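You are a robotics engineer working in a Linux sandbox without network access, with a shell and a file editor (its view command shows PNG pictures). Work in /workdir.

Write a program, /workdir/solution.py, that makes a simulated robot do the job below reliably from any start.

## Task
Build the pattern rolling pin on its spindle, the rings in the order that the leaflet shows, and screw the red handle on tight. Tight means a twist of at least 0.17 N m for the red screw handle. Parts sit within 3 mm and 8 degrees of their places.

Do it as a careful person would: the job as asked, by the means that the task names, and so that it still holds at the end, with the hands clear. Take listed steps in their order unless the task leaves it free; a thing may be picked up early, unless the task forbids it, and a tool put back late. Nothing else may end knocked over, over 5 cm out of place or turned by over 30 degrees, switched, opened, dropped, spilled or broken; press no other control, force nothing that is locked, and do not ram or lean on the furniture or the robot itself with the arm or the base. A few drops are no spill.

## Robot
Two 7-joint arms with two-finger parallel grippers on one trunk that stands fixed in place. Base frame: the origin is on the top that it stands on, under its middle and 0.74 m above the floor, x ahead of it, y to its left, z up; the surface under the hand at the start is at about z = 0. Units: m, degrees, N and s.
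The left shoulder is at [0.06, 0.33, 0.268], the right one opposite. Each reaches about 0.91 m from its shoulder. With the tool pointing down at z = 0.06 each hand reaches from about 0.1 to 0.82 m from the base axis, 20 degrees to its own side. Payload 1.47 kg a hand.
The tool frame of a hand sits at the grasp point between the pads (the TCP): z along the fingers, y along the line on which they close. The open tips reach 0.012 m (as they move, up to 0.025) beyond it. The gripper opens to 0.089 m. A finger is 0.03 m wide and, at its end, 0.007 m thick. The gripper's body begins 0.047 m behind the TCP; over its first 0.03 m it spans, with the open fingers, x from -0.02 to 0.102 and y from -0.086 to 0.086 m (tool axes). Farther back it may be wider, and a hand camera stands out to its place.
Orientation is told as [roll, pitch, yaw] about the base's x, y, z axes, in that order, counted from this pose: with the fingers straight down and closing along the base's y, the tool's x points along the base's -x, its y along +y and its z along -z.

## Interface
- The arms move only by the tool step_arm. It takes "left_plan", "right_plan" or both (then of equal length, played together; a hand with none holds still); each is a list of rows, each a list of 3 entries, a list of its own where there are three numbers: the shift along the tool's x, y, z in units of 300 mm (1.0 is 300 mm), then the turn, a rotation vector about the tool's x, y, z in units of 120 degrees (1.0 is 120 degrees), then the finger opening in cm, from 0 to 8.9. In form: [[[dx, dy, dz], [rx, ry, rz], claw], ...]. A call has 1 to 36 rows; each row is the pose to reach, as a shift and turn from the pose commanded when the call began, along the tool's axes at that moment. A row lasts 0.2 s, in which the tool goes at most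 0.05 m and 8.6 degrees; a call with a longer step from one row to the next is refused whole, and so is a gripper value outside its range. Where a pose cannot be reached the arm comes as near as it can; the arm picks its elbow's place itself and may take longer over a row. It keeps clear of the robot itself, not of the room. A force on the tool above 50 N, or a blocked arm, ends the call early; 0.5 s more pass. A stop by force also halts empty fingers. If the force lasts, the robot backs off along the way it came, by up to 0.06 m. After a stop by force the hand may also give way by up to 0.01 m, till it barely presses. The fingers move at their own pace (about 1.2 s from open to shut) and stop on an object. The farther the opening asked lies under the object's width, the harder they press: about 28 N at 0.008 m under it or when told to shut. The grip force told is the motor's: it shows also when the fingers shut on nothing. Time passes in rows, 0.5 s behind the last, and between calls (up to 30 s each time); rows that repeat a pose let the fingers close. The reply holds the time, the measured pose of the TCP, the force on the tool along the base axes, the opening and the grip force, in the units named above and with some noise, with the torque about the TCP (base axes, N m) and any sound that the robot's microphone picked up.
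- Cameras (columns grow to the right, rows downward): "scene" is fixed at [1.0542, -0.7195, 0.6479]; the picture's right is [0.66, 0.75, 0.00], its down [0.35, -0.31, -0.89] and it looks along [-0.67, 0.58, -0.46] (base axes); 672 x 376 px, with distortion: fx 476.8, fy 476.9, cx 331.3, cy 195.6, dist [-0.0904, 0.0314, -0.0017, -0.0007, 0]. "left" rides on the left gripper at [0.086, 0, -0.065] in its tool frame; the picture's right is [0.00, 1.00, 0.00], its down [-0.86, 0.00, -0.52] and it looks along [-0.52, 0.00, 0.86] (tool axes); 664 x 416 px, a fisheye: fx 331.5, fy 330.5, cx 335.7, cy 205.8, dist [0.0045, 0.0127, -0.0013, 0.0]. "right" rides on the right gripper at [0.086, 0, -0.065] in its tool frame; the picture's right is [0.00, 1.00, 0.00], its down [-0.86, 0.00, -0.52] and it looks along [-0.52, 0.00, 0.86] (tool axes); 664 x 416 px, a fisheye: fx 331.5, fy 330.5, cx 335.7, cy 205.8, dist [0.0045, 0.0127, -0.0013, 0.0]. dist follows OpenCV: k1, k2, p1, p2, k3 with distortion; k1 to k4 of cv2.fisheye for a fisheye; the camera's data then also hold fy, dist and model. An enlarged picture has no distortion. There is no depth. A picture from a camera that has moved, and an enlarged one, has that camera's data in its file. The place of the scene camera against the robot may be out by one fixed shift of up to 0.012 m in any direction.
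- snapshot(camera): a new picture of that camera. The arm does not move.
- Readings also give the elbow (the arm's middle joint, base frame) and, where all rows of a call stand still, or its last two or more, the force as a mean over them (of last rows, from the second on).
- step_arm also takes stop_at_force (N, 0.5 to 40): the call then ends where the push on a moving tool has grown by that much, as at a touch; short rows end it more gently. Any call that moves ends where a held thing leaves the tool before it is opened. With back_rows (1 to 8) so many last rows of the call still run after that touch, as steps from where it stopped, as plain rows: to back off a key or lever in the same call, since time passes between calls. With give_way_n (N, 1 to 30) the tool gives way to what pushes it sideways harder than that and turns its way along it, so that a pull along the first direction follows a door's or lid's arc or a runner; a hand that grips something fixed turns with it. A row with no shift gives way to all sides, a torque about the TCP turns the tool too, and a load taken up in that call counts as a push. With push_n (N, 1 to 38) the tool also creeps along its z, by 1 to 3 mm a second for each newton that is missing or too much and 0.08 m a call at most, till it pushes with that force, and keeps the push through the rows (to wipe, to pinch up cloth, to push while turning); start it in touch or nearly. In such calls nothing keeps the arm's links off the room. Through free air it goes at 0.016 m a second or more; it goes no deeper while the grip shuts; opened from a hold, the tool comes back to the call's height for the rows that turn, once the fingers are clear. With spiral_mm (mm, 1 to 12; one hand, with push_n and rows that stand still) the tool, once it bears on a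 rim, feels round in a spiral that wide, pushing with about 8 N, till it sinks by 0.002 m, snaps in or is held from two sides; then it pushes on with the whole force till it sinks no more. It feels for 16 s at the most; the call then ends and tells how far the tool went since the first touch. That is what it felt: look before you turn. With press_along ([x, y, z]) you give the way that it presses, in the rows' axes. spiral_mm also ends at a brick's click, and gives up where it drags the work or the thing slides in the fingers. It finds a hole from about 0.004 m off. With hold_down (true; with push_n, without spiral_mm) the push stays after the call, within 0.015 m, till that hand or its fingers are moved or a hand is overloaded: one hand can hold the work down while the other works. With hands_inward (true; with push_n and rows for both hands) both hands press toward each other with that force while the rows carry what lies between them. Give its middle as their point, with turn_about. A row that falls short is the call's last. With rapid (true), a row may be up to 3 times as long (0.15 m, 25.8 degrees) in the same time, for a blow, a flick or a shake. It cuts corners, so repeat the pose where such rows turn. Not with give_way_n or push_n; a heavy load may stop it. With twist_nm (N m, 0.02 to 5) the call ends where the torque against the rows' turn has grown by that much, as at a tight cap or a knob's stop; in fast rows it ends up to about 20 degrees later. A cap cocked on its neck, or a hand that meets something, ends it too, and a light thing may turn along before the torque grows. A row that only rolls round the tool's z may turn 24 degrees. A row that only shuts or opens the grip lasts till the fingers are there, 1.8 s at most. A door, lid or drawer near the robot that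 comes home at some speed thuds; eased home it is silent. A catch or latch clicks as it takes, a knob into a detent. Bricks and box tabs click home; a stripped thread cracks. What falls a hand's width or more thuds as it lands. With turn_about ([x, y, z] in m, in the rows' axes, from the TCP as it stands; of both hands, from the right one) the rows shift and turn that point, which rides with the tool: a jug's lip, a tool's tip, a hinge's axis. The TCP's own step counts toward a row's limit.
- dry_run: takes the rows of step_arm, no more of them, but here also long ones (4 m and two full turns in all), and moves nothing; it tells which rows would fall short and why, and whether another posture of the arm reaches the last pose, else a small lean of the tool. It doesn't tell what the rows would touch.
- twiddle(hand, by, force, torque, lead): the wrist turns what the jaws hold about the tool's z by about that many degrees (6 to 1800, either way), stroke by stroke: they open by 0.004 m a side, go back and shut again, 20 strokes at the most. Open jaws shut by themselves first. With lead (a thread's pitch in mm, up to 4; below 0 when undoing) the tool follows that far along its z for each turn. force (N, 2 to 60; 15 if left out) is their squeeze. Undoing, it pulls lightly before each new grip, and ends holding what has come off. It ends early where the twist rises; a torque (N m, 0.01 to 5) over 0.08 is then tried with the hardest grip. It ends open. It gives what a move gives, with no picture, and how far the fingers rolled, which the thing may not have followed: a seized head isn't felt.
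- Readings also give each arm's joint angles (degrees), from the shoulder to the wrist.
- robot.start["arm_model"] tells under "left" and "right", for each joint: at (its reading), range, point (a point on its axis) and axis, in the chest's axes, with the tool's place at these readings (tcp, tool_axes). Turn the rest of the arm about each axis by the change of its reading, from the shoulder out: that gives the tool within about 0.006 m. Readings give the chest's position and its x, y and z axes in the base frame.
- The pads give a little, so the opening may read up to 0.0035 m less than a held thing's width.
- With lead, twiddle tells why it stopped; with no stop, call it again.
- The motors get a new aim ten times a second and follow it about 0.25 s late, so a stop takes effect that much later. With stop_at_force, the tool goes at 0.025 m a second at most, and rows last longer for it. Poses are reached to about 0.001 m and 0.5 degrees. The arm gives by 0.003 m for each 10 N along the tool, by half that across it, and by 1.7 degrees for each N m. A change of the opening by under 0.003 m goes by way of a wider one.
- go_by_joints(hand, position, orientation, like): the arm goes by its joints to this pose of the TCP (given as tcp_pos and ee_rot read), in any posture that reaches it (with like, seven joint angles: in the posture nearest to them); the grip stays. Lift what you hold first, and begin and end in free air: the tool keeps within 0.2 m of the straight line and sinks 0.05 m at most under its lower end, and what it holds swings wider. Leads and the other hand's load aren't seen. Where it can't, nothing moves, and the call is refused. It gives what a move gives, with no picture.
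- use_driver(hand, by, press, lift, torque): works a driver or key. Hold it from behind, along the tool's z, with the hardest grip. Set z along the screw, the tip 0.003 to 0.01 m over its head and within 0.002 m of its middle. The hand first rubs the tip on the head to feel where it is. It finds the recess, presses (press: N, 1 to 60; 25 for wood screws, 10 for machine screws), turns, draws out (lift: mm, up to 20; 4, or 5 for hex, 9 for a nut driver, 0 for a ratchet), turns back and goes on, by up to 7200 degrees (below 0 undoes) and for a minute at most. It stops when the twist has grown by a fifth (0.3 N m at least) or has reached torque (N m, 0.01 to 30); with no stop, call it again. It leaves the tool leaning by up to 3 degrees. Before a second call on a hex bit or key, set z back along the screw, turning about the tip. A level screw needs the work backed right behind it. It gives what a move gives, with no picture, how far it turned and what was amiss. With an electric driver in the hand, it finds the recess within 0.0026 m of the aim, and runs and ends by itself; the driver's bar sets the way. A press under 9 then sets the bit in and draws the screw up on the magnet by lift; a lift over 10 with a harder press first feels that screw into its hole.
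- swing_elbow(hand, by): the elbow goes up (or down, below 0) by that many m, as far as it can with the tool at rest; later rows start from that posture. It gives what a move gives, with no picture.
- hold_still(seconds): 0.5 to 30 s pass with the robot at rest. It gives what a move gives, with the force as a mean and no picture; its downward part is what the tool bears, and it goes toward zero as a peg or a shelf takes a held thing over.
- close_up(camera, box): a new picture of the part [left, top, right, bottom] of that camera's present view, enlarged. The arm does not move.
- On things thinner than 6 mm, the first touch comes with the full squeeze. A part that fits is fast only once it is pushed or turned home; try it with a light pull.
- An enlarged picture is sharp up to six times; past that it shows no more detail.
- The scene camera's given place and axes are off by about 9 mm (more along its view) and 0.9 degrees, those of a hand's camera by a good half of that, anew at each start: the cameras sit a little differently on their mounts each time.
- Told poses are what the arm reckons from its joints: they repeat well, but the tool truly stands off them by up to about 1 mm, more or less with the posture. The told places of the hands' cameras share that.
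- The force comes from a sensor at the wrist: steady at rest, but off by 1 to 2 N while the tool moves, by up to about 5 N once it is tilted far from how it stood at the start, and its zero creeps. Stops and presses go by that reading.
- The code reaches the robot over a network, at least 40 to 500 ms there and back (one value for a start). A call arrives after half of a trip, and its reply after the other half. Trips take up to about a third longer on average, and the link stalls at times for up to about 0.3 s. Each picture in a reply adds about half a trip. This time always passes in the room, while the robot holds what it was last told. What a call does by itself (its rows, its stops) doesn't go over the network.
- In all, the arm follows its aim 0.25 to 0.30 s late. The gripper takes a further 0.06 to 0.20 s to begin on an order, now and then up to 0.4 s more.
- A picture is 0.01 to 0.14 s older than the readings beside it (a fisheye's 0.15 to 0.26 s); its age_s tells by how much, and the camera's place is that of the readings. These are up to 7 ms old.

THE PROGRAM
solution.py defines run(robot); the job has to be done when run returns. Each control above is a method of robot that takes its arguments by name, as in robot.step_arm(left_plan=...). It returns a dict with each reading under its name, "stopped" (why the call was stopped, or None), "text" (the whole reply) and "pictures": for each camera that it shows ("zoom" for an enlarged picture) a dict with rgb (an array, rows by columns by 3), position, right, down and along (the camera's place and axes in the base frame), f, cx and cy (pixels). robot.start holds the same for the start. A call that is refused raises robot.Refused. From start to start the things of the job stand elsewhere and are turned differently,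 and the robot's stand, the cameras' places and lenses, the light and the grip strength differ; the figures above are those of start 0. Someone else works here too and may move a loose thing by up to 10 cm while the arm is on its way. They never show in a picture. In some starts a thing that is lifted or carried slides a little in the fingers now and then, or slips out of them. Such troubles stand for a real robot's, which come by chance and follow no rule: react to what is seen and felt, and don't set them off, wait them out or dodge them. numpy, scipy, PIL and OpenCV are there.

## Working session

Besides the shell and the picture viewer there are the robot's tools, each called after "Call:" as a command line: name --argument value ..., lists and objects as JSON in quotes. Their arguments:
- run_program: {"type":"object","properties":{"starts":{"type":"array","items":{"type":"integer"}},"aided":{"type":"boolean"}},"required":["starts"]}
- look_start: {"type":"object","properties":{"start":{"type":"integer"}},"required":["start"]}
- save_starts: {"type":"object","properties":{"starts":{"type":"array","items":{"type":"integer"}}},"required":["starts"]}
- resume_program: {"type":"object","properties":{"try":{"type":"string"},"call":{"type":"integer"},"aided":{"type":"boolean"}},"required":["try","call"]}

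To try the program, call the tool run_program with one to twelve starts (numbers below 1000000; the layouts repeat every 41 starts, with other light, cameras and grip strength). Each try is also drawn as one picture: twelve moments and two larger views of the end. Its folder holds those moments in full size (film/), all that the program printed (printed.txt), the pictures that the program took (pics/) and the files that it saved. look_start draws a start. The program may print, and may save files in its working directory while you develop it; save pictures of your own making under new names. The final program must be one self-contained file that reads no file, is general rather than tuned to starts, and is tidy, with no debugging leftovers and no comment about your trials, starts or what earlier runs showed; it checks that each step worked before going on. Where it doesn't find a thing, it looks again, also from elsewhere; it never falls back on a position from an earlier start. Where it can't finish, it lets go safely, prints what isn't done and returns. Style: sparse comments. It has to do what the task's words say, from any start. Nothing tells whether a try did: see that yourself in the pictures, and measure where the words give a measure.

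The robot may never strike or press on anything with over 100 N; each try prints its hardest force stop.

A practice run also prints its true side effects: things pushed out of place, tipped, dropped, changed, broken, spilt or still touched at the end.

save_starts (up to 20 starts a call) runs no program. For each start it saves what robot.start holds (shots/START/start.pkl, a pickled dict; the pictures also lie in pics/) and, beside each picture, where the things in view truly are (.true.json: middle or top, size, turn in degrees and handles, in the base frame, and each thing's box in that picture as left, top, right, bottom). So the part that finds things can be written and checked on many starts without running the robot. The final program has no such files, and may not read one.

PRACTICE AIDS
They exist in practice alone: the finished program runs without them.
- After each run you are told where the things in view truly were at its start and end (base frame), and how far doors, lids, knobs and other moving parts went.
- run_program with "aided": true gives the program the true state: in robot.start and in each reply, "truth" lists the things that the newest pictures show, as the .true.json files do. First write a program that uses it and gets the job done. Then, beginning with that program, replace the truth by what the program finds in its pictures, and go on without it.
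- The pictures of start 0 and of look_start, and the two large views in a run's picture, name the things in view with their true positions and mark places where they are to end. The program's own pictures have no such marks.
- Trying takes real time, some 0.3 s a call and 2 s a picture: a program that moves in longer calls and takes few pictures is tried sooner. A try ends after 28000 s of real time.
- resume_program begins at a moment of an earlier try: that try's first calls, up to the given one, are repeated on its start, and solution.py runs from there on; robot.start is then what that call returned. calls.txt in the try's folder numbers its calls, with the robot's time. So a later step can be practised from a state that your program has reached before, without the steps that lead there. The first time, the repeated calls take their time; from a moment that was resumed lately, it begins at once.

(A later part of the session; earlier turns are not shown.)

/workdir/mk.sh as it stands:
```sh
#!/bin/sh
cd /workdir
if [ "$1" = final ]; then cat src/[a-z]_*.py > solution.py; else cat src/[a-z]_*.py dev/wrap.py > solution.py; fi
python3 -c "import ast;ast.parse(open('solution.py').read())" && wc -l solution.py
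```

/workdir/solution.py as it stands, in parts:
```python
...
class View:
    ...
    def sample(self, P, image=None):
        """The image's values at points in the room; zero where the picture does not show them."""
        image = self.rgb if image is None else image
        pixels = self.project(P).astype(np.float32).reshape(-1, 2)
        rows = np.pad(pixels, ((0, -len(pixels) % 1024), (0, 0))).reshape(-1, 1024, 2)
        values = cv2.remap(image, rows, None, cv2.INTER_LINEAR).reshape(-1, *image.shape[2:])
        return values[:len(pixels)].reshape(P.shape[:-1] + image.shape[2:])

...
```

```bash
cd /workdir && ./mk.sh final && python3 -m pyflakes solution.py 2>/dev/null; grep -n "open(\|pickle\|truth\|DEV" solution.py; awk 'length>150' solution.py | wc -l; python3 -c "
import random;random.seed(7);print([(n,n%41) for n in random.sample(range(10000,999999),36)])"
```

```text
1776 solution.py
0
[(349563, 38), (168176, 35), (424002, 21), (692554, 23), (60631, 33), (85954, 18), (871168, 0), (571913, 4), (108702, 11), (393452, 16), (621097, 29), (70816, 9), (963893, 24), (542084, 23), (235127, 33), (49317, 35), (100122, 0), (464710, 16), (448485, 27), (83248, 18), (262353, 35), (105119, 36), (587814, 38), (455140, 40), (71981, 26), (877017, 27), (602921, 16), (139815, 5), (244083, 10), (671259, 7), (667911, 21), (621316, 2), (74867, 1), (615136, 13), (623984, 5), (425949, 0)]
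```

Call:
run_program --starts '[4546,40,6025,349563,168176,424002,692554,60631,85954,871168,571913,108702]'

```text
start 4546: the program ran to its end; ended at 683 s after 311 calls; force stops 0; side effects: none; picture: runs/034_start4546/film.png
truly, at the start (base frame, m): green leaf ring middle [0.34, 0.146, 0.009], turned 5.0 degrees; white spacer middle [0.194, -0.127, 0.005], turned -38.0 degrees; yellow dot ring middle [0.59, -0.207, 0.009], turned -90.0 degrees; white spacer middle [0.663, 0.128, 0.005], turned -140.0 degrees; red diamond ring middle [0.359, -0.173, 0.009], turned 23.0 degrees; white spacer middle [0.242, -0.033, 0.005], turned 80.0 degrees; blue stripe ring middle [0.244, 0.111, 0.009], turned -125.0 degrees; white spacer middle [0.699, -0.107, 0.005], turned 10.0 degrees; brown cross ring middle [0.459, 0.036, 0.009], turned 167.0 degrees; wooden end disc middle [0.646, -0.025, 0.005], turned -87.0 degrees; red screw handle middle [0.394, 0.027, 0.028], turned 153.0 degrees; square spindle middle [0.4, -0.07, 0.123], turned 0.0 degrees; pin leaflet middle [0.557, 0.331, 0.133], turned -7.0 degrees
truly, at the end (base frame, m): green leaf ring middle [0.4, -0.07, 0.086], turned -1.0 degrees; white spacer middle [0.4, -0.07, 0.128], turned -94.0 degrees; yellow dot ring middle [0.4, -0.07, 0.114], turned -94.0 degrees; white spacer middle [0.4, -0.071, 0.184], turned 178.0 degrees; red diamond ring middle [0.4, -0.07, 0.142], turned -1.0 degrees; white spacer middle [0.4, -0.07, 0.1], turned 86.0 degrees; blue stripe ring middle [0.4, -0.071, 0.17], turned -90.0 degrees; white spacer middle [0.4, -0.071, 0.156], turned -1.0 degrees; brown cross ring middle [0.4, -0.071, 0.198], turned 88.0 degrees; wooden end disc middle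 [0.4, -0.071, 0.212], turned -92.0 degrees; red screw handle middle [0.4, -0.07, 0.244], turned 141.0 degrees; pin leaflet middle [0.557, 0.331, 0.133], turned -7.0 degrees
The leaflet's order: green, spacer, yellow, spacer, red, spacer, blue, spacer, brown, disc, handle
The spacer part: it is no longer where it was.
The brown part: it slipped out of the fingers.
The rolling pin is built and its handle is tight.

start 40: the program ran to its end; ended at 762 s after 369 calls; force stops 0; side effects: none; picture: runs/034_start40/film.png
truly, at the start (base frame, m): green leaf ring middle [0.306, 0.363, 0.009], turned -64.0 degrees; white spacer middle [0.009, 0.163, 0.005], turned 2.0 degrees; yellow dot ring middle [0.116, 0.052, 0.009], turned -145.0 degrees; white spacer middle [0.331, -0.153, 0.005], turned 113.0 degrees; red diamond ring middle [0.381, -0.017, 0.009], turned -98.0 degrees; white spacer middle [0.378, 0.163, 0.005], turned 59.0 degrees; blue stripe ring middle [0.174, 0.363, 0.009], turned -145.0 degrees; white spacer middle [0.293, -0.078, 0.005], turned 17.0 degrees; brown cross ring middle [0.1, 0.169, 0.009], turned 178.0 degrees; wooden end disc middle [0.162, -0.043, 0.005], turned -130.0 degrees; red screw handle middle [0.176, -0.326, 0.028], turned -115.0 degrees; pin leaflet middle [0.55, -0.242, 0.133], turned -92.0 degrees; square spindle middle [0.23, 0.05, 0.123], turned -90.0 degrees
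truly, at the end (base frame, m): green leaf ring middle [0.23, 0.05, 0.086], turned 179.0 degrees; white spacer middle [0.229, 0.051, 0.184], turned -91.0 degrees; yellow dot ring middle [0.23, 0.05, 0.114], turned 178.0 degrees; red diamond ring middle [0.23, 0.05, 0.142], turned -86.0 degrees; blue stripe ring middle [0.23, 0.05, 0.17], turned 180.0 degrees; brown cross ring middle [0.23, 0.051, 0.198], turned 179.0 degrees; wooden end disc middle [0.23, 0.051, 0.212], turned 179.0 degrees; red screw handle middle [0.23, 0.05, 0.244], turned -130.0 degrees
The leaflet's order: green, spacer, yellow, spacer, red, spacer, blue, spacer, brown, disc, handle
The green part: it slipped out of the fingers.
The handle: the right arm falls short.
The rolling pin is built and its handle is tight.

start 6025: the program ran to its end; ended at 683 s after 269 calls; force stops 0; side effects: none; picture: runs/034_start6025/film.png
truly, at the start (base frame, m): green leaf ring middle [0.305, -0.182, 0.009], turned -157.0 degrees; white spacer middle [0.211, -0.07, 0.005], turned 6.0 degrees; yellow dot ring middle [0.43, 0.114, 0.009], turned 38.0 degrees; white spacer middle [0.537, 0.001, 0.005], turned 14.0 degrees; red diamond ring middle [0.696, -0.192, 0.009], turned -69.0 degrees; white spacer middle [0.137, -0.164, 0.005], turned 123.0 degrees; blue stripe ring middle [0.186, 0.087, 0.009], turned 77.0 degrees; white spacer middle [0.465, 0.027, 0.005], turned 39.0 degrees; brown cross ring middle [0.549, -0.101, 0.009], turned -86.0 degrees; wooden end disc middle [0.398, -0.194, 0.005], turned -74.0 degrees; red screw handle middle [0.536, 0.106, 0.028], turned -53.0 degrees; square spindle middle [0.4, -0.07, 0.123], turned 0.0 degrees
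truly, at the end (base frame, m): green leaf ring middle [0.4, -0.07, 0.086], turned 178.0 degrees; white spacer middle [0.4, -0.07, 0.1], turned 0.0 degrees; yellow dot ring middle [0.4, -0.071, 0.114], turned 1.0 degrees; white spacer middle [0.4, -0.071, 0.128], turned 0.0 degrees; red diamond ring middle [0.4, -0.071, 0.142], turned 0.0 degrees; white spacer middle [0.4, -0.07, 0.184], turned -89.0 degrees; blue stripe ring middle [0.4, -0.07, 0.17], turned 0.0 degrees; white spacer middle [0.4, -0.071, 0.156], turned 0.0 degrees; brown cross ring middle [0.4, -0.07, 0.198], turned -91.0 degrees; wooden end disc middle [0.4, -0.071, 0.212], turned -91.0 degrees; red screw handle middle [0.4, -0.071, 0.244], turned -120.0 degrees
The leaflet's order: green, spacer, yellow, spacer, red, spacer, blue, spacer, brown, disc, handle
The rolling pin is built and its handle is tight.

start 349563: the program ran to its end; ended at 605 s after 310 calls; force stops 0; side effects: none; picture: runs/034_start349563/film.png
truly, at the start (base frame, m): green leaf ring middle [0.207, 0.198, 0.009], turned 93.0 degrees; white spacer middle [0.312, 0.19, 0.005], turned 81.0 degrees; yellow dot ring middle [0.163, -0.103, 0.009], turned -137.0 degrees; white spacer middle [0.406, 0.141, 0.005], turned -88.0 degrees; red diamond ring middle [0.046, -0.17, 0.009], turned 12.0 degrees; white spacer middle [0.057, 0.106, 0.005], turned -90.0 degrees; blue stripe ring middle [0.32, -0.124, 0.009], turned -61.0 degrees; white spacer middle [0.092, -0.008, 0.005], turned -94.0 degrees; brown cross ring middle [0.2, -0.229, 0.009], turned 57.0 degrees; wooden end disc middle [0.291, -0.015, 0.005], turned 63.0 degrees; red screw handle middle [0.358, -0.214, 0.028], turned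 -86.0 degrees; pin leaflet middle [0.579, -0.14, 0.133], turned -98.0 degrees; square spindle middle [0.18, 0.05, 0.123], turned -90.0 degrees
truly, at the end (base frame, m): green leaf ring middle [0.18, 0.05, 0.086], turned 89.0 degrees; white spacer middle [0.18, 0.05, 0.128], turned 89.0 degrees; yellow dot ring middle [0.18, 0.05, 0.114], turned 179.0 degrees; white spacer middle [0.18, 0.05, 0.156], turned -92.0 degrees; red diamond ring middle [0.18, 0.05, 0.142], turned 88.0 degrees; blue stripe ring middle [0.18, 0.05, 0.17], turned -1.0 degrees; white spacer middle [0.18, 0.05, 0.1], turned -91.0 degrees; brown cross ring middle [0.18, 0.05, 0.198], turned -91.0 degrees; wooden end disc middle [0.18, 0.05, 0.212], turned 89.0 degrees; red screw handle middle [0.18, 0.05, 0.244], turned -29.0 degrees
The leaflet's order: green, spacer, yellow, spacer, red, spacer, blue, spacer, brown, disc, handle
The rolling pin is built and its handle is tight.

start 168176: the program ran to its end; ended at 635 s after 311 calls; force stops 0; side effects: none; picture: runs/034_start168176/film.png
truly, at the start (base frame, m): green leaf ring middle [0.267, -0.103, 0.009], turned -68.0 degrees; white spacer middle [0.17, -0.095, 0.005], turned 59.0 degrees; yellow dot ring middle [0.621, -0.047, 0.009], turned 52.0 degrees; white spacer middle [0.732, -0.134, 0.005], turned 26.0 degrees; red diamond ring middle [0.549, -0.15, 0.009], turned -168.0 degrees; white spacer middle [0.229, 0.043, 0.005], turned -15.0 degrees; blue stripe ring middle [0.273, 0.131, 0.009], turned 11.0 degrees; white spacer middle [0.538, -0.253, 0.005], turned 37.0 degrees; brown cross ring middle [0.358, -0.19, 0.009], turned -83.0 degrees; wooden end disc middle [0.457, 0.081,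 0.005], turned -3.0 degrees; red screw handle middle [0.736, -0.04, 0.028], turned -41.0 degrees; square spindle middle [0.4, -0.07, 0.123], turned 0.0 degrees; pin leaflet middle [0.644, 0.327, 0.133], turned -11.0 degrees
truly, at the end (base frame, m): green leaf ring middle [0.399, -0.07, 0.086], turned -91.0 degrees; white spacer middle [0.399, -0.071, 0.156], turned -1.0 degrees; yellow dot ring middle [0.399, -0.071, 0.114], turned 91.0 degrees; red diamond ring middle [0.399, -0.071, 0.142], turned 179.0 degrees; white spacer middle [0.399, -0.07, 0.1], turned -91.0 degrees; blue stripe ring middle [0.399, -0.071, 0.17], turned 0.0 degrees; white spacer middle [0.399, -0.071, 0.128], turned 89.0 degrees; brown cross ring middle [0.4, -0.071, 0.198], turned -91.0 degrees; wooden end disc middle [0.4, -0.071, 0.212], turned -1.0 degrees; red screw handle middle [0.4, -0.07, 0.244], turned -29.0 degrees
The leaflet's order: green, spacer, yellow, spacer, red, spacer, blue, spacer, brown, disc, handle
The green part: the fingers did not get it.
The rolling pin is built and its handle is tight.

start 424002: the program ran to its end; ended at 589 s after 273 calls; force stops 0; side effects: none; picture: runs/034_start424002/film.png
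truly, at the start (base frame, m): green leaf ring middle [0.362, -0.181, 0.009], turned -179.0 degrees; white spacer middle [0.241, -0.147, 0.005], turned -109.0 degrees; yellow dot ring middle [0.736, -0.08, 0.009], turned 68.0 degrees; white spacer middle [0.712, -0.001, 0.005], turned -123.0 degrees; red diamond ring middle [0.309, 0.045, 0.009], turned 87.0 degrees; white spacer middle [0.39, 0.066, 0.005], turned -4.0 degrees; blue stripe ring middle [0.2, -0.053, 0.009], turned 28.0 degrees; white spacer middle [0.562, 0.084, 0.005], turned -7.0 degrees; brown cross ring middle [0.557, -0.134, 0.009], turned 93.0 degrees; wooden end disc middle [0.465, 0.032, 0.005], turned -148.0 degrees; red screw handle middle [0.502, -0.052, 0.028], turned -133.0 degrees; square spindle middle [0.4, -0.07, 0.123], turned 0.0 degrees; pin leaflet middle [0.71, 0.275, 0.133], turned 6.0 degrees
truly, at the end (base frame, m): green leaf ring middle [0.4, -0.07, 0.086], turned 180.0 degrees; white spacer middle [0.4, -0.07, 0.1], turned -91.0 degrees; yellow dot ring middle [0.4, -0.07, 0.114], turned 90.0 degrees; white spacer middle [0.4, -0.07, 0.184], turned -89.0 degrees; red diamond ring middle [0.4, -0.07, 0.142], turned 90.0 degrees; white spacer middle [0.4, -0.07, 0.128], turned 0.0 degrees; blue stripe ring middle [0.4, -0.07, 0.17], turned 1.0 degrees; white spacer middle [0.4, -0.07, 0.156], turned 0.0 degrees; brown cross ring middle [0.4, -0.07, 0.198], turned 89.0 degrees; wooden end disc middle [0.4, -0.07, 0.212], turned 179.0 degrees; red screw handle middle [0.4, -0.07, 0.244], turned -131.0 degrees
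The leaflet's order: green, spacer, yellow, spacer, red, spacer, blue, spacer, brown, disc, handle
The rolling pin is built and its handle is tight.

start 692554: the program ran to its end; ended at 547 s after 280 calls; force stops 0; side effects: none; picture: runs/034_start692554/film.png
truly, at the start (base frame, m): green leaf ring middle [0.457, 0.225, 0.009], turned 40.0 degrees; white spacer middle [0.442, 0.086, 0.005], turned 144.0 degrees; yellow dot ring middle [0.326, -0.06, 0.009], turned -172.0 degrees; white spacer middle [0.292, -0.18, 0.005], turned 25.0 degrees; red diamond ring middle [0.228, 0.173, 0.009], turned -5.0 degrees; white spacer middle [0.242, -0.111, 0.005], turned -3.0 degrees; blue stripe ring middle [0.151, -0.051, 0.009], turned 128.0 degrees; white spacer middle [0.171, -0.242, 0.005], turned -163.0 degrees; brown cross ring middle [0.347, 0.039, 0.009], turned -124.0 degrees; wooden end disc middle [0.357, -0.268, 0.005], turned 121.0 degrees; red screw handle middle [0.237, -0.27, 0.028], turned -13.0 degrees; square spindle middle [0.23, 0.05, 0.123], turned -90.0 degrees; pin leaflet middle [0.566, -0.281, 0.133], turned -95.0 degrees
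truly, at the end (base frame, m): green leaf ring middle [0.229, 0.05, 0.086], turned 90.0 degrees; white spacer middle [0.23, 0.051, 0.156], turned 179.0 degrees; yellow dot ring middle [0.23, 0.05, 0.114], turned 180.0 degrees; white spacer middle [0.23, 0.05, 0.128], turned 90.0 degrees; red diamond ring middle [0.23, 0.05, 0.142], turned 4.0 degrees; white spacer middle [0.23, 0.05, 0.1], turned 0.0 degrees; blue stripe ring middle [0.23, 0.051, 0.17], turned 88.0 degrees; white spacer middle [0.23, 0.051, 0.184], turned -2.0 degrees; brown cross ring middle [0.23, 0.051, 0.198], turned -91.0 degrees; wooden end disc middle [0.23, 0.05, 0.212], turned 179.0 degrees; red screw handle middle [0.23, 0.05, 0.244], turned 147.0 degrees
The leaflet's order: green, spacer, yellow, spacer, red, spacer, blue, spacer, brown, disc, handle
The rolling pin is built and its handle is tight.

start 60631: the program ran to its end; ended at 597 s after 296 calls; force stops 0; side effects: none; picture: runs/034_start60631/film.png
truly, at the start (base frame, m): green leaf ring middle [0.35, -0.163, 0.009], turned 176.0 degrees; white spacer middle [0.258, -0.18, 0.005], turned -151.0 degrees; yellow dot ring middle [0.654, 0.007, 0.009], turned 43.0 degrees; white spacer middle [0.656, -0.216, 0.005], turned 37.0 degrees; red diamond ring middle [0.438, 0.087, 0.009], turned 125.0 degrees; white spacer middle [0.283, -0.09, 0.005], turned 118.0 degrees; blue stripe ring middle [0.284, 0.05, 0.009], turned 70.0 degrees; white spacer middle [0.765, 0.051, 0.005], turned 45.0 degrees; brown cross ring middle [0.377, -0.053, 0.009], turned -136.0 degrees; wooden end disc middle [0.552, 0.085, 0.005], turned 108.0 degrees; red screw handle middle [0.636, -0.136, 0.028], turned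 -43.0 degrees; square spindle middle [0.5, -0.07, 0.123], turned 0.0 degrees
truly, at the end (base frame, m): green leaf ring middle [0.501, -0.07, 0.086], turned -180.0 degrees; white spacer middle [0.5, -0.07, 0.184], turned 178.0 degrees; yellow dot ring middle [0.501, -0.07, 0.114], turned 90.0 degrees; red diamond ring middle [0.5, -0.07, 0.142], turned 89.0 degrees; white spacer middle [0.501, -0.07, 0.1], turned 90.0 degrees; blue stripe ring middle [0.5, -0.07, 0.17], turned 88.0 degrees; white spacer middle [0.5, -0.07, 0.156], turned -90.0 degrees; brown cross ring middle [0.5, -0.07, 0.198], turned 178.0 degrees; wooden end disc middle [0.5, -0.07, 0.212], turned 87.0 degrees; red screw handle middle [0.5, -0.07, 0.244], turned -43.0 degrees
The leaflet's order: green, spacer, yellow, spacer, red, spacer, blue, spacer, brown, disc, handle
The spacer part: it slipped out of the fingers.
The rolling pin is built and its handle is tight.

start 85954: the program ran to its end; ended at 518 s after 252 calls; force stops 0; side effects: none; picture: runs/034_start85954/film.png
truly, at the start (base frame, m): green leaf ring middle [0.204, -0.153, 0.009], turned 137.0 degrees; white spacer middle [0.21, 0.041, 0.005], turned 146.0 degrees; yellow dot ring middle [0.531, 0.027, 0.009], turned 0.0 degrees; white spacer middle [0.264, -0.049, 0.005], turned 176.0 degrees; red diamond ring middle [0.492, -0.286, 0.009], turned -109.0 degrees; white spacer middle [0.424, -0.181, 0.005], turned 109.0 degrees; blue stripe ring middle [0.301, -0.184, 0.009], turned 7.0 degrees; white spacer middle [0.7, -0.03, 0.005], turned -127.0 degrees; brown cross ring middle [0.31, 0.136, 0.009], turned -176.0 degrees; wooden end disc middle [0.577, -0.119, 0.005], turned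 44.0 degrees; red screw handle middle [0.573, -0.215, 0.028], turned 122.0 degrees; square spindle middle [0.4, -0.07, 0.123], turned 0.0 degrees; pin leaflet middle [0.598, 0.315, 0.133], turned 1.0 degrees
truly, at the end (base frame, m): green leaf ring middle [0.4, -0.07, 0.086], turned 90.0 degrees; white spacer middle [0.4, -0.07, 0.128], turned 89.0 degrees; yellow dot ring middle [0.4, -0.07, 0.114], turned -1.0 degrees; white spacer middle [0.4, -0.07, 0.1], turned 179.0 degrees; red diamond ring middle [0.4, -0.07, 0.142], turned -91.0 degrees; white spacer middle [0.4, -0.07, 0.156], turned 179.0 degrees; blue stripe ring middle [0.4, -0.07, 0.17], turned 2.0 degrees; white spacer middle [0.4, -0.07, 0.184], turned -90.0 degrees; brown cross ring middle [0.4, -0.07, 0.198], turned 178.0 degrees; wooden end disc middle [0.4, -0.07, 0.212], turned 90.0 degrees; red screw handle middle [0.4, -0.07, 0.244], turned 155.0 degrees; pin leaflet middle [0.598, 0.315, 0.133], turned 1.0 degrees
The leaflet's order: green, spacer, yellow, spacer, red, spacer, blue, spacer, brown, disc, handle
The rolling pin is built and its handle is tight.

start 871168: the program ran to its end; ended at 551 s after 280 calls; force stops 0; side effects: none; picture: runs/034_start871168/film.png
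truly, at the start (base frame, m): green leaf ring middle [0.349, -0.172, 0.009], turned 146.0 degrees; white spacer middle [0.331, 0.157, 0.005], turned 89.0 degrees; yellow dot ring middle [0.491, 0.014, 0.009], turned -90.0 degrees; white spacer middle [0.517, -0.164, 0.005], turned -156.0 degrees; red diamond ring middle [0.652, 0.073, 0.009], turned 160.0 degrees; white spacer middle [0.294, 0.073, 0.005], turned -77.0 degrees; blue stripe ring middle [0.254, -0.303, 0.009], turned -106.0 degrees; white spacer middle [0.665, -0.054, 0.005], turned -64.0 degrees; brown cross ring middle [0.227, -0.138, 0.009], turned -100.0 degrees; wooden end disc middle [0.377, 0.059, 0.005], turned -117.0 degrees; red screw handle middle [0.561, 0.018, 0.028], turned -75.0 degrees; square spindle middle [0.4, -0.07, 0.123], turned 0.0 degrees; pin leaflet middle [0.607, 0.266, 0.133], turned -4.0 degrees
truly, at the end (base frame, m): green leaf ring middle [0.399, -0.07, 0.086], turned -180.0 degrees; white spacer middle [0.399, -0.07, 0.156], turned 90.0 degrees; yellow dot ring middle [0.399, -0.07, 0.114], turned -89.0 degrees; white spacer middle [0.399, -0.07, 0.128], turned -179.0 degrees; red diamond ring middle [0.399, -0.07, 0.142], turned 180.0 degrees; white spacer middle [0.4, -0.07, 0.1], turned -90.0 degrees; blue stripe ring middle [0.399, -0.07, 0.17], turned 90.0 degrees; white spacer middle [0.399, -0.07, 0.184], turned -91.0 degrees; brown cross ring middle [0.399, -0.07, 0.198], turned -91.0 degrees; wooden end disc middle [0.399, -0.07, 0.212], turned -91.0 degrees; red screw handle middle [0.4, -0.07, 0.244], turned -118.0 degrees
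The leaflet's order: green, spacer, yellow, spacer, red, spacer, blue, spacer, brown, disc, handle
The blue part: it is no longer where it was.
The brown part: it is no longer where it was.
The rolling pin is built and its handle is tight.

start 571913: the program ran to its end; ended at 705 s after 326 calls; force stops 0; side effects: none; picture: runs/034_start571913/film.png
truly, at the start (base frame, m): green leaf ring middle [0.538, -0.263, 0.009], turned -123.0 degrees; white spacer middle [0.44, 0.051, 0.005], turned 165.0 degrees; yellow dot ring middle [0.677, 0.08, 0.009], turned 14.0 degrees; white spacer middle [0.741, -0.019, 0.005], turned 31.0 degrees; red diamond ring middle [0.586, -0.157, 0.009], turned 13.0 degrees; white spacer middle [0.454, -0.182, 0.005], turned -87.0 degrees; blue stripe ring middle [0.207, -0.117, 0.009], turned -49.0 degrees; white spacer middle [0.79, -0.172, 0.005], turned -81.0 degrees; brown cross ring middle [0.419, 0.155, 0.009], turned -1.0 degrees; wooden end disc middle [0.35, -0.068, 0.005], turned 180.0 degrees; red screw handle middle [0.665, -0.012, 0.028], turned 40.0 degrees; square spindle middle [0.5, -0.07, 0.123], turned 0.0 degrees
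truly, at the end (base frame, m): green leaf ring middle [0.5, -0.07, 0.086], turned -91.0 degrees; white spacer middle [0.5, -0.071, 0.128], turned -180.0 degrees; yellow dot ring middle [0.5, -0.071, 0.114], turned -90.0 degrees; white spacer middle [0.5, -0.071, 0.156], turned 0.0 degrees; red diamond ring middle [0.5, -0.071, 0.142], turned 0.0 degrees; white spacer middle [0.5, -0.07, 0.1], turned -91.0 degrees; blue stripe ring middle [0.5, -0.07, 0.17], turned -90.0 degrees; brown cross ring middle [0.5, -0.07, 0.198], turned 0.0 degrees; wooden end disc middle [0.5, -0.07, 0.212], turned 179.0 degrees; red screw handle middle [0.5, -0.071, 0.244], turned -33.0 degrees
The leaflet's order: green, spacer, yellow, spacer, red, spacer, blue, spacer, brown, disc, handle
The green part: the fingers did not get it.
The rolling pin is built and its handle is tight.

start 108702: the program ran to its end; ended at 787 s after 405 calls; force stops 0; side effects: none; picture: runs/034_start108702/film.png
truly, at the start (base frame, m): green leaf ring middle [0.387, 0.14, 0.009], turned 100.0 degrees; white spacer middle [0.499, -0.199, 0.005], turned -37.0 degrees; yellow dot ring middle [0.386, -0.097, 0.009], turned 12.0 degrees; white spacer middle [0.634, -0.06, 0.005], turned 143.0 degrees; red diamond ring middle [0.677, 0.154, 0.009], turned -125.0 degrees; white spacer middle [0.193, -0.094, 0.005], turned -130.0 degrees; blue stripe ring middle [0.27, -0.247, 0.009], turned 67.0 degrees; white spacer middle [0.539, -0.272, 0.005], turned 147.0 degrees; brown cross ring middle [0.47, 0.139, 0.009], turned -74.0 degrees; wooden end disc middle [0.833, -0.014, 0.005], turned 168.0 degrees; red screw handle middle [0.731, -0.026, 0.028], turned -110.0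 degrees; square spindle middle [0.5, -0.07, 0.123], turned 0.0 degrees
truly, at the end (base frame, m): green leaf ring middle [0.5, -0.07, 0.086], turned 89.0 degrees; yellow dot ring middle [0.501, -0.07, 0.114], turned 0.0 degrees; red diamond ring middle [0.5, -0.07, 0.142], turned -90.0 degrees; blue stripe ring middle [0.5, -0.07, 0.17], turned 88.0 degrees; brown cross ring middle [0.5, -0.07, 0.198], turned -90.0 degrees; wooden end disc middle [0.5, -0.07, 0.212], turned 88.0 degrees; red screw handle middle [0.5, -0.07, 0.244], turned -116.0 degrees
The leaflet's order: green, spacer, yellow, spacer, red, spacer, blue, spacer, brown, disc, handle
The spacer part: it slipped out of the fingers.
The spacer part: it slipped out of the fingers.
The red part: it is no longer where it was.
The red part: it slipped out of the fingers.
The red part: the left arm falls short.
The rolling pin is built and its handle is tight.
```

```bash
cd /workdir; cat dev/twist.py; ls runs/034_start40; tail -60 runs/034_start40/calls.txt | cut -c1-260
```

```text
import pickle,sys,glob,numpy as np
for r in sorted(glob.glob('/workdir/runs/%s*'%sys.argv[1])):
    L=pickle.load(open(r+'/log.pkl','rb'))
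    tw=[n for n in L if L[n][0]=='twiddle']
    if not tw: print(r,'none'); continue
    h=L[tw[-1]][1]['hand']
    print(r.split('/')[-1],[ (round(L[n][2][h+'_torque'][2],2),round(L[n][2][h+'_ee_rot'][2])) for n in range(tw[-1]+1,max(L)) if L[n][0]=='step_arm' and h+'_torque' in L[n][2]][:-1])
calls.txt
film
film.png
pics
printed.txt
solution.py
310 514.6 s step_arm
311 516.2 s step_arm
312 517.4 s step_arm
313 517.8 s close_up
314 521.0 s go_by_joints
315 523.5 s go_by_joints
316 526.0 s go_by_joints
317 527.0 s step_arm
318 528.3 s step_arm
319 528.5 s snapshot
320 530.6 s step_arm
321 531.6 s step_arm
322 533.3 s step_arm
323 536.6 s go_by_joints
324 539.5 s go_by_joints
325 542.4 s go_by_joints
326 543.5 s step_arm
327 544.5 s step_arm
328 544.8 s snapshot
329 546.8 s step_arm
330 550.0 s step_arm
331 551.8 s step_arm
332 553.3 s step_arm
333 555.4 s go_by_joints
334 557.1 s go_by_joints
335 558.3 s go_by_joints
336 559.5 s step_arm
337 563.1 s step_arm
338 564.7 s step_arm
339 566.2 s step_arm
340 567.6 s go_by_joints
341 569.5 s go_by_joints
342 570.5 s step_arm
343 571.9 s step_arm
344 572.2 s snapshot
345 574.2 s step_arm
346 577.4 s step_arm
347 579.3 s step_arm
348 580.8 s step_arm
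349 582.4 s go_by_joints
350 584.2 s go_by_joints
351 585.3 s step_arm
352 585.5 s close_up
353 587.3 s step_arm
354 589.6 s step_arm
355 654.0 s twiddle
356 720.0 s twiddle
357 743.7 s twiddle
358 744.9 s step_arm
359 746.8 s step_arm
360 748.0 s step_arm
361 749.2 s step_arm
362 750.3 s step_arm
363 751.9 s step_arm
364 753.1 s step_arm
365 755.0 s step_arm
366 755.3 s close_up
367 757.2 s go_by_joints
368 759.6 s go_by_joints
369 761.5 s step_arm
```

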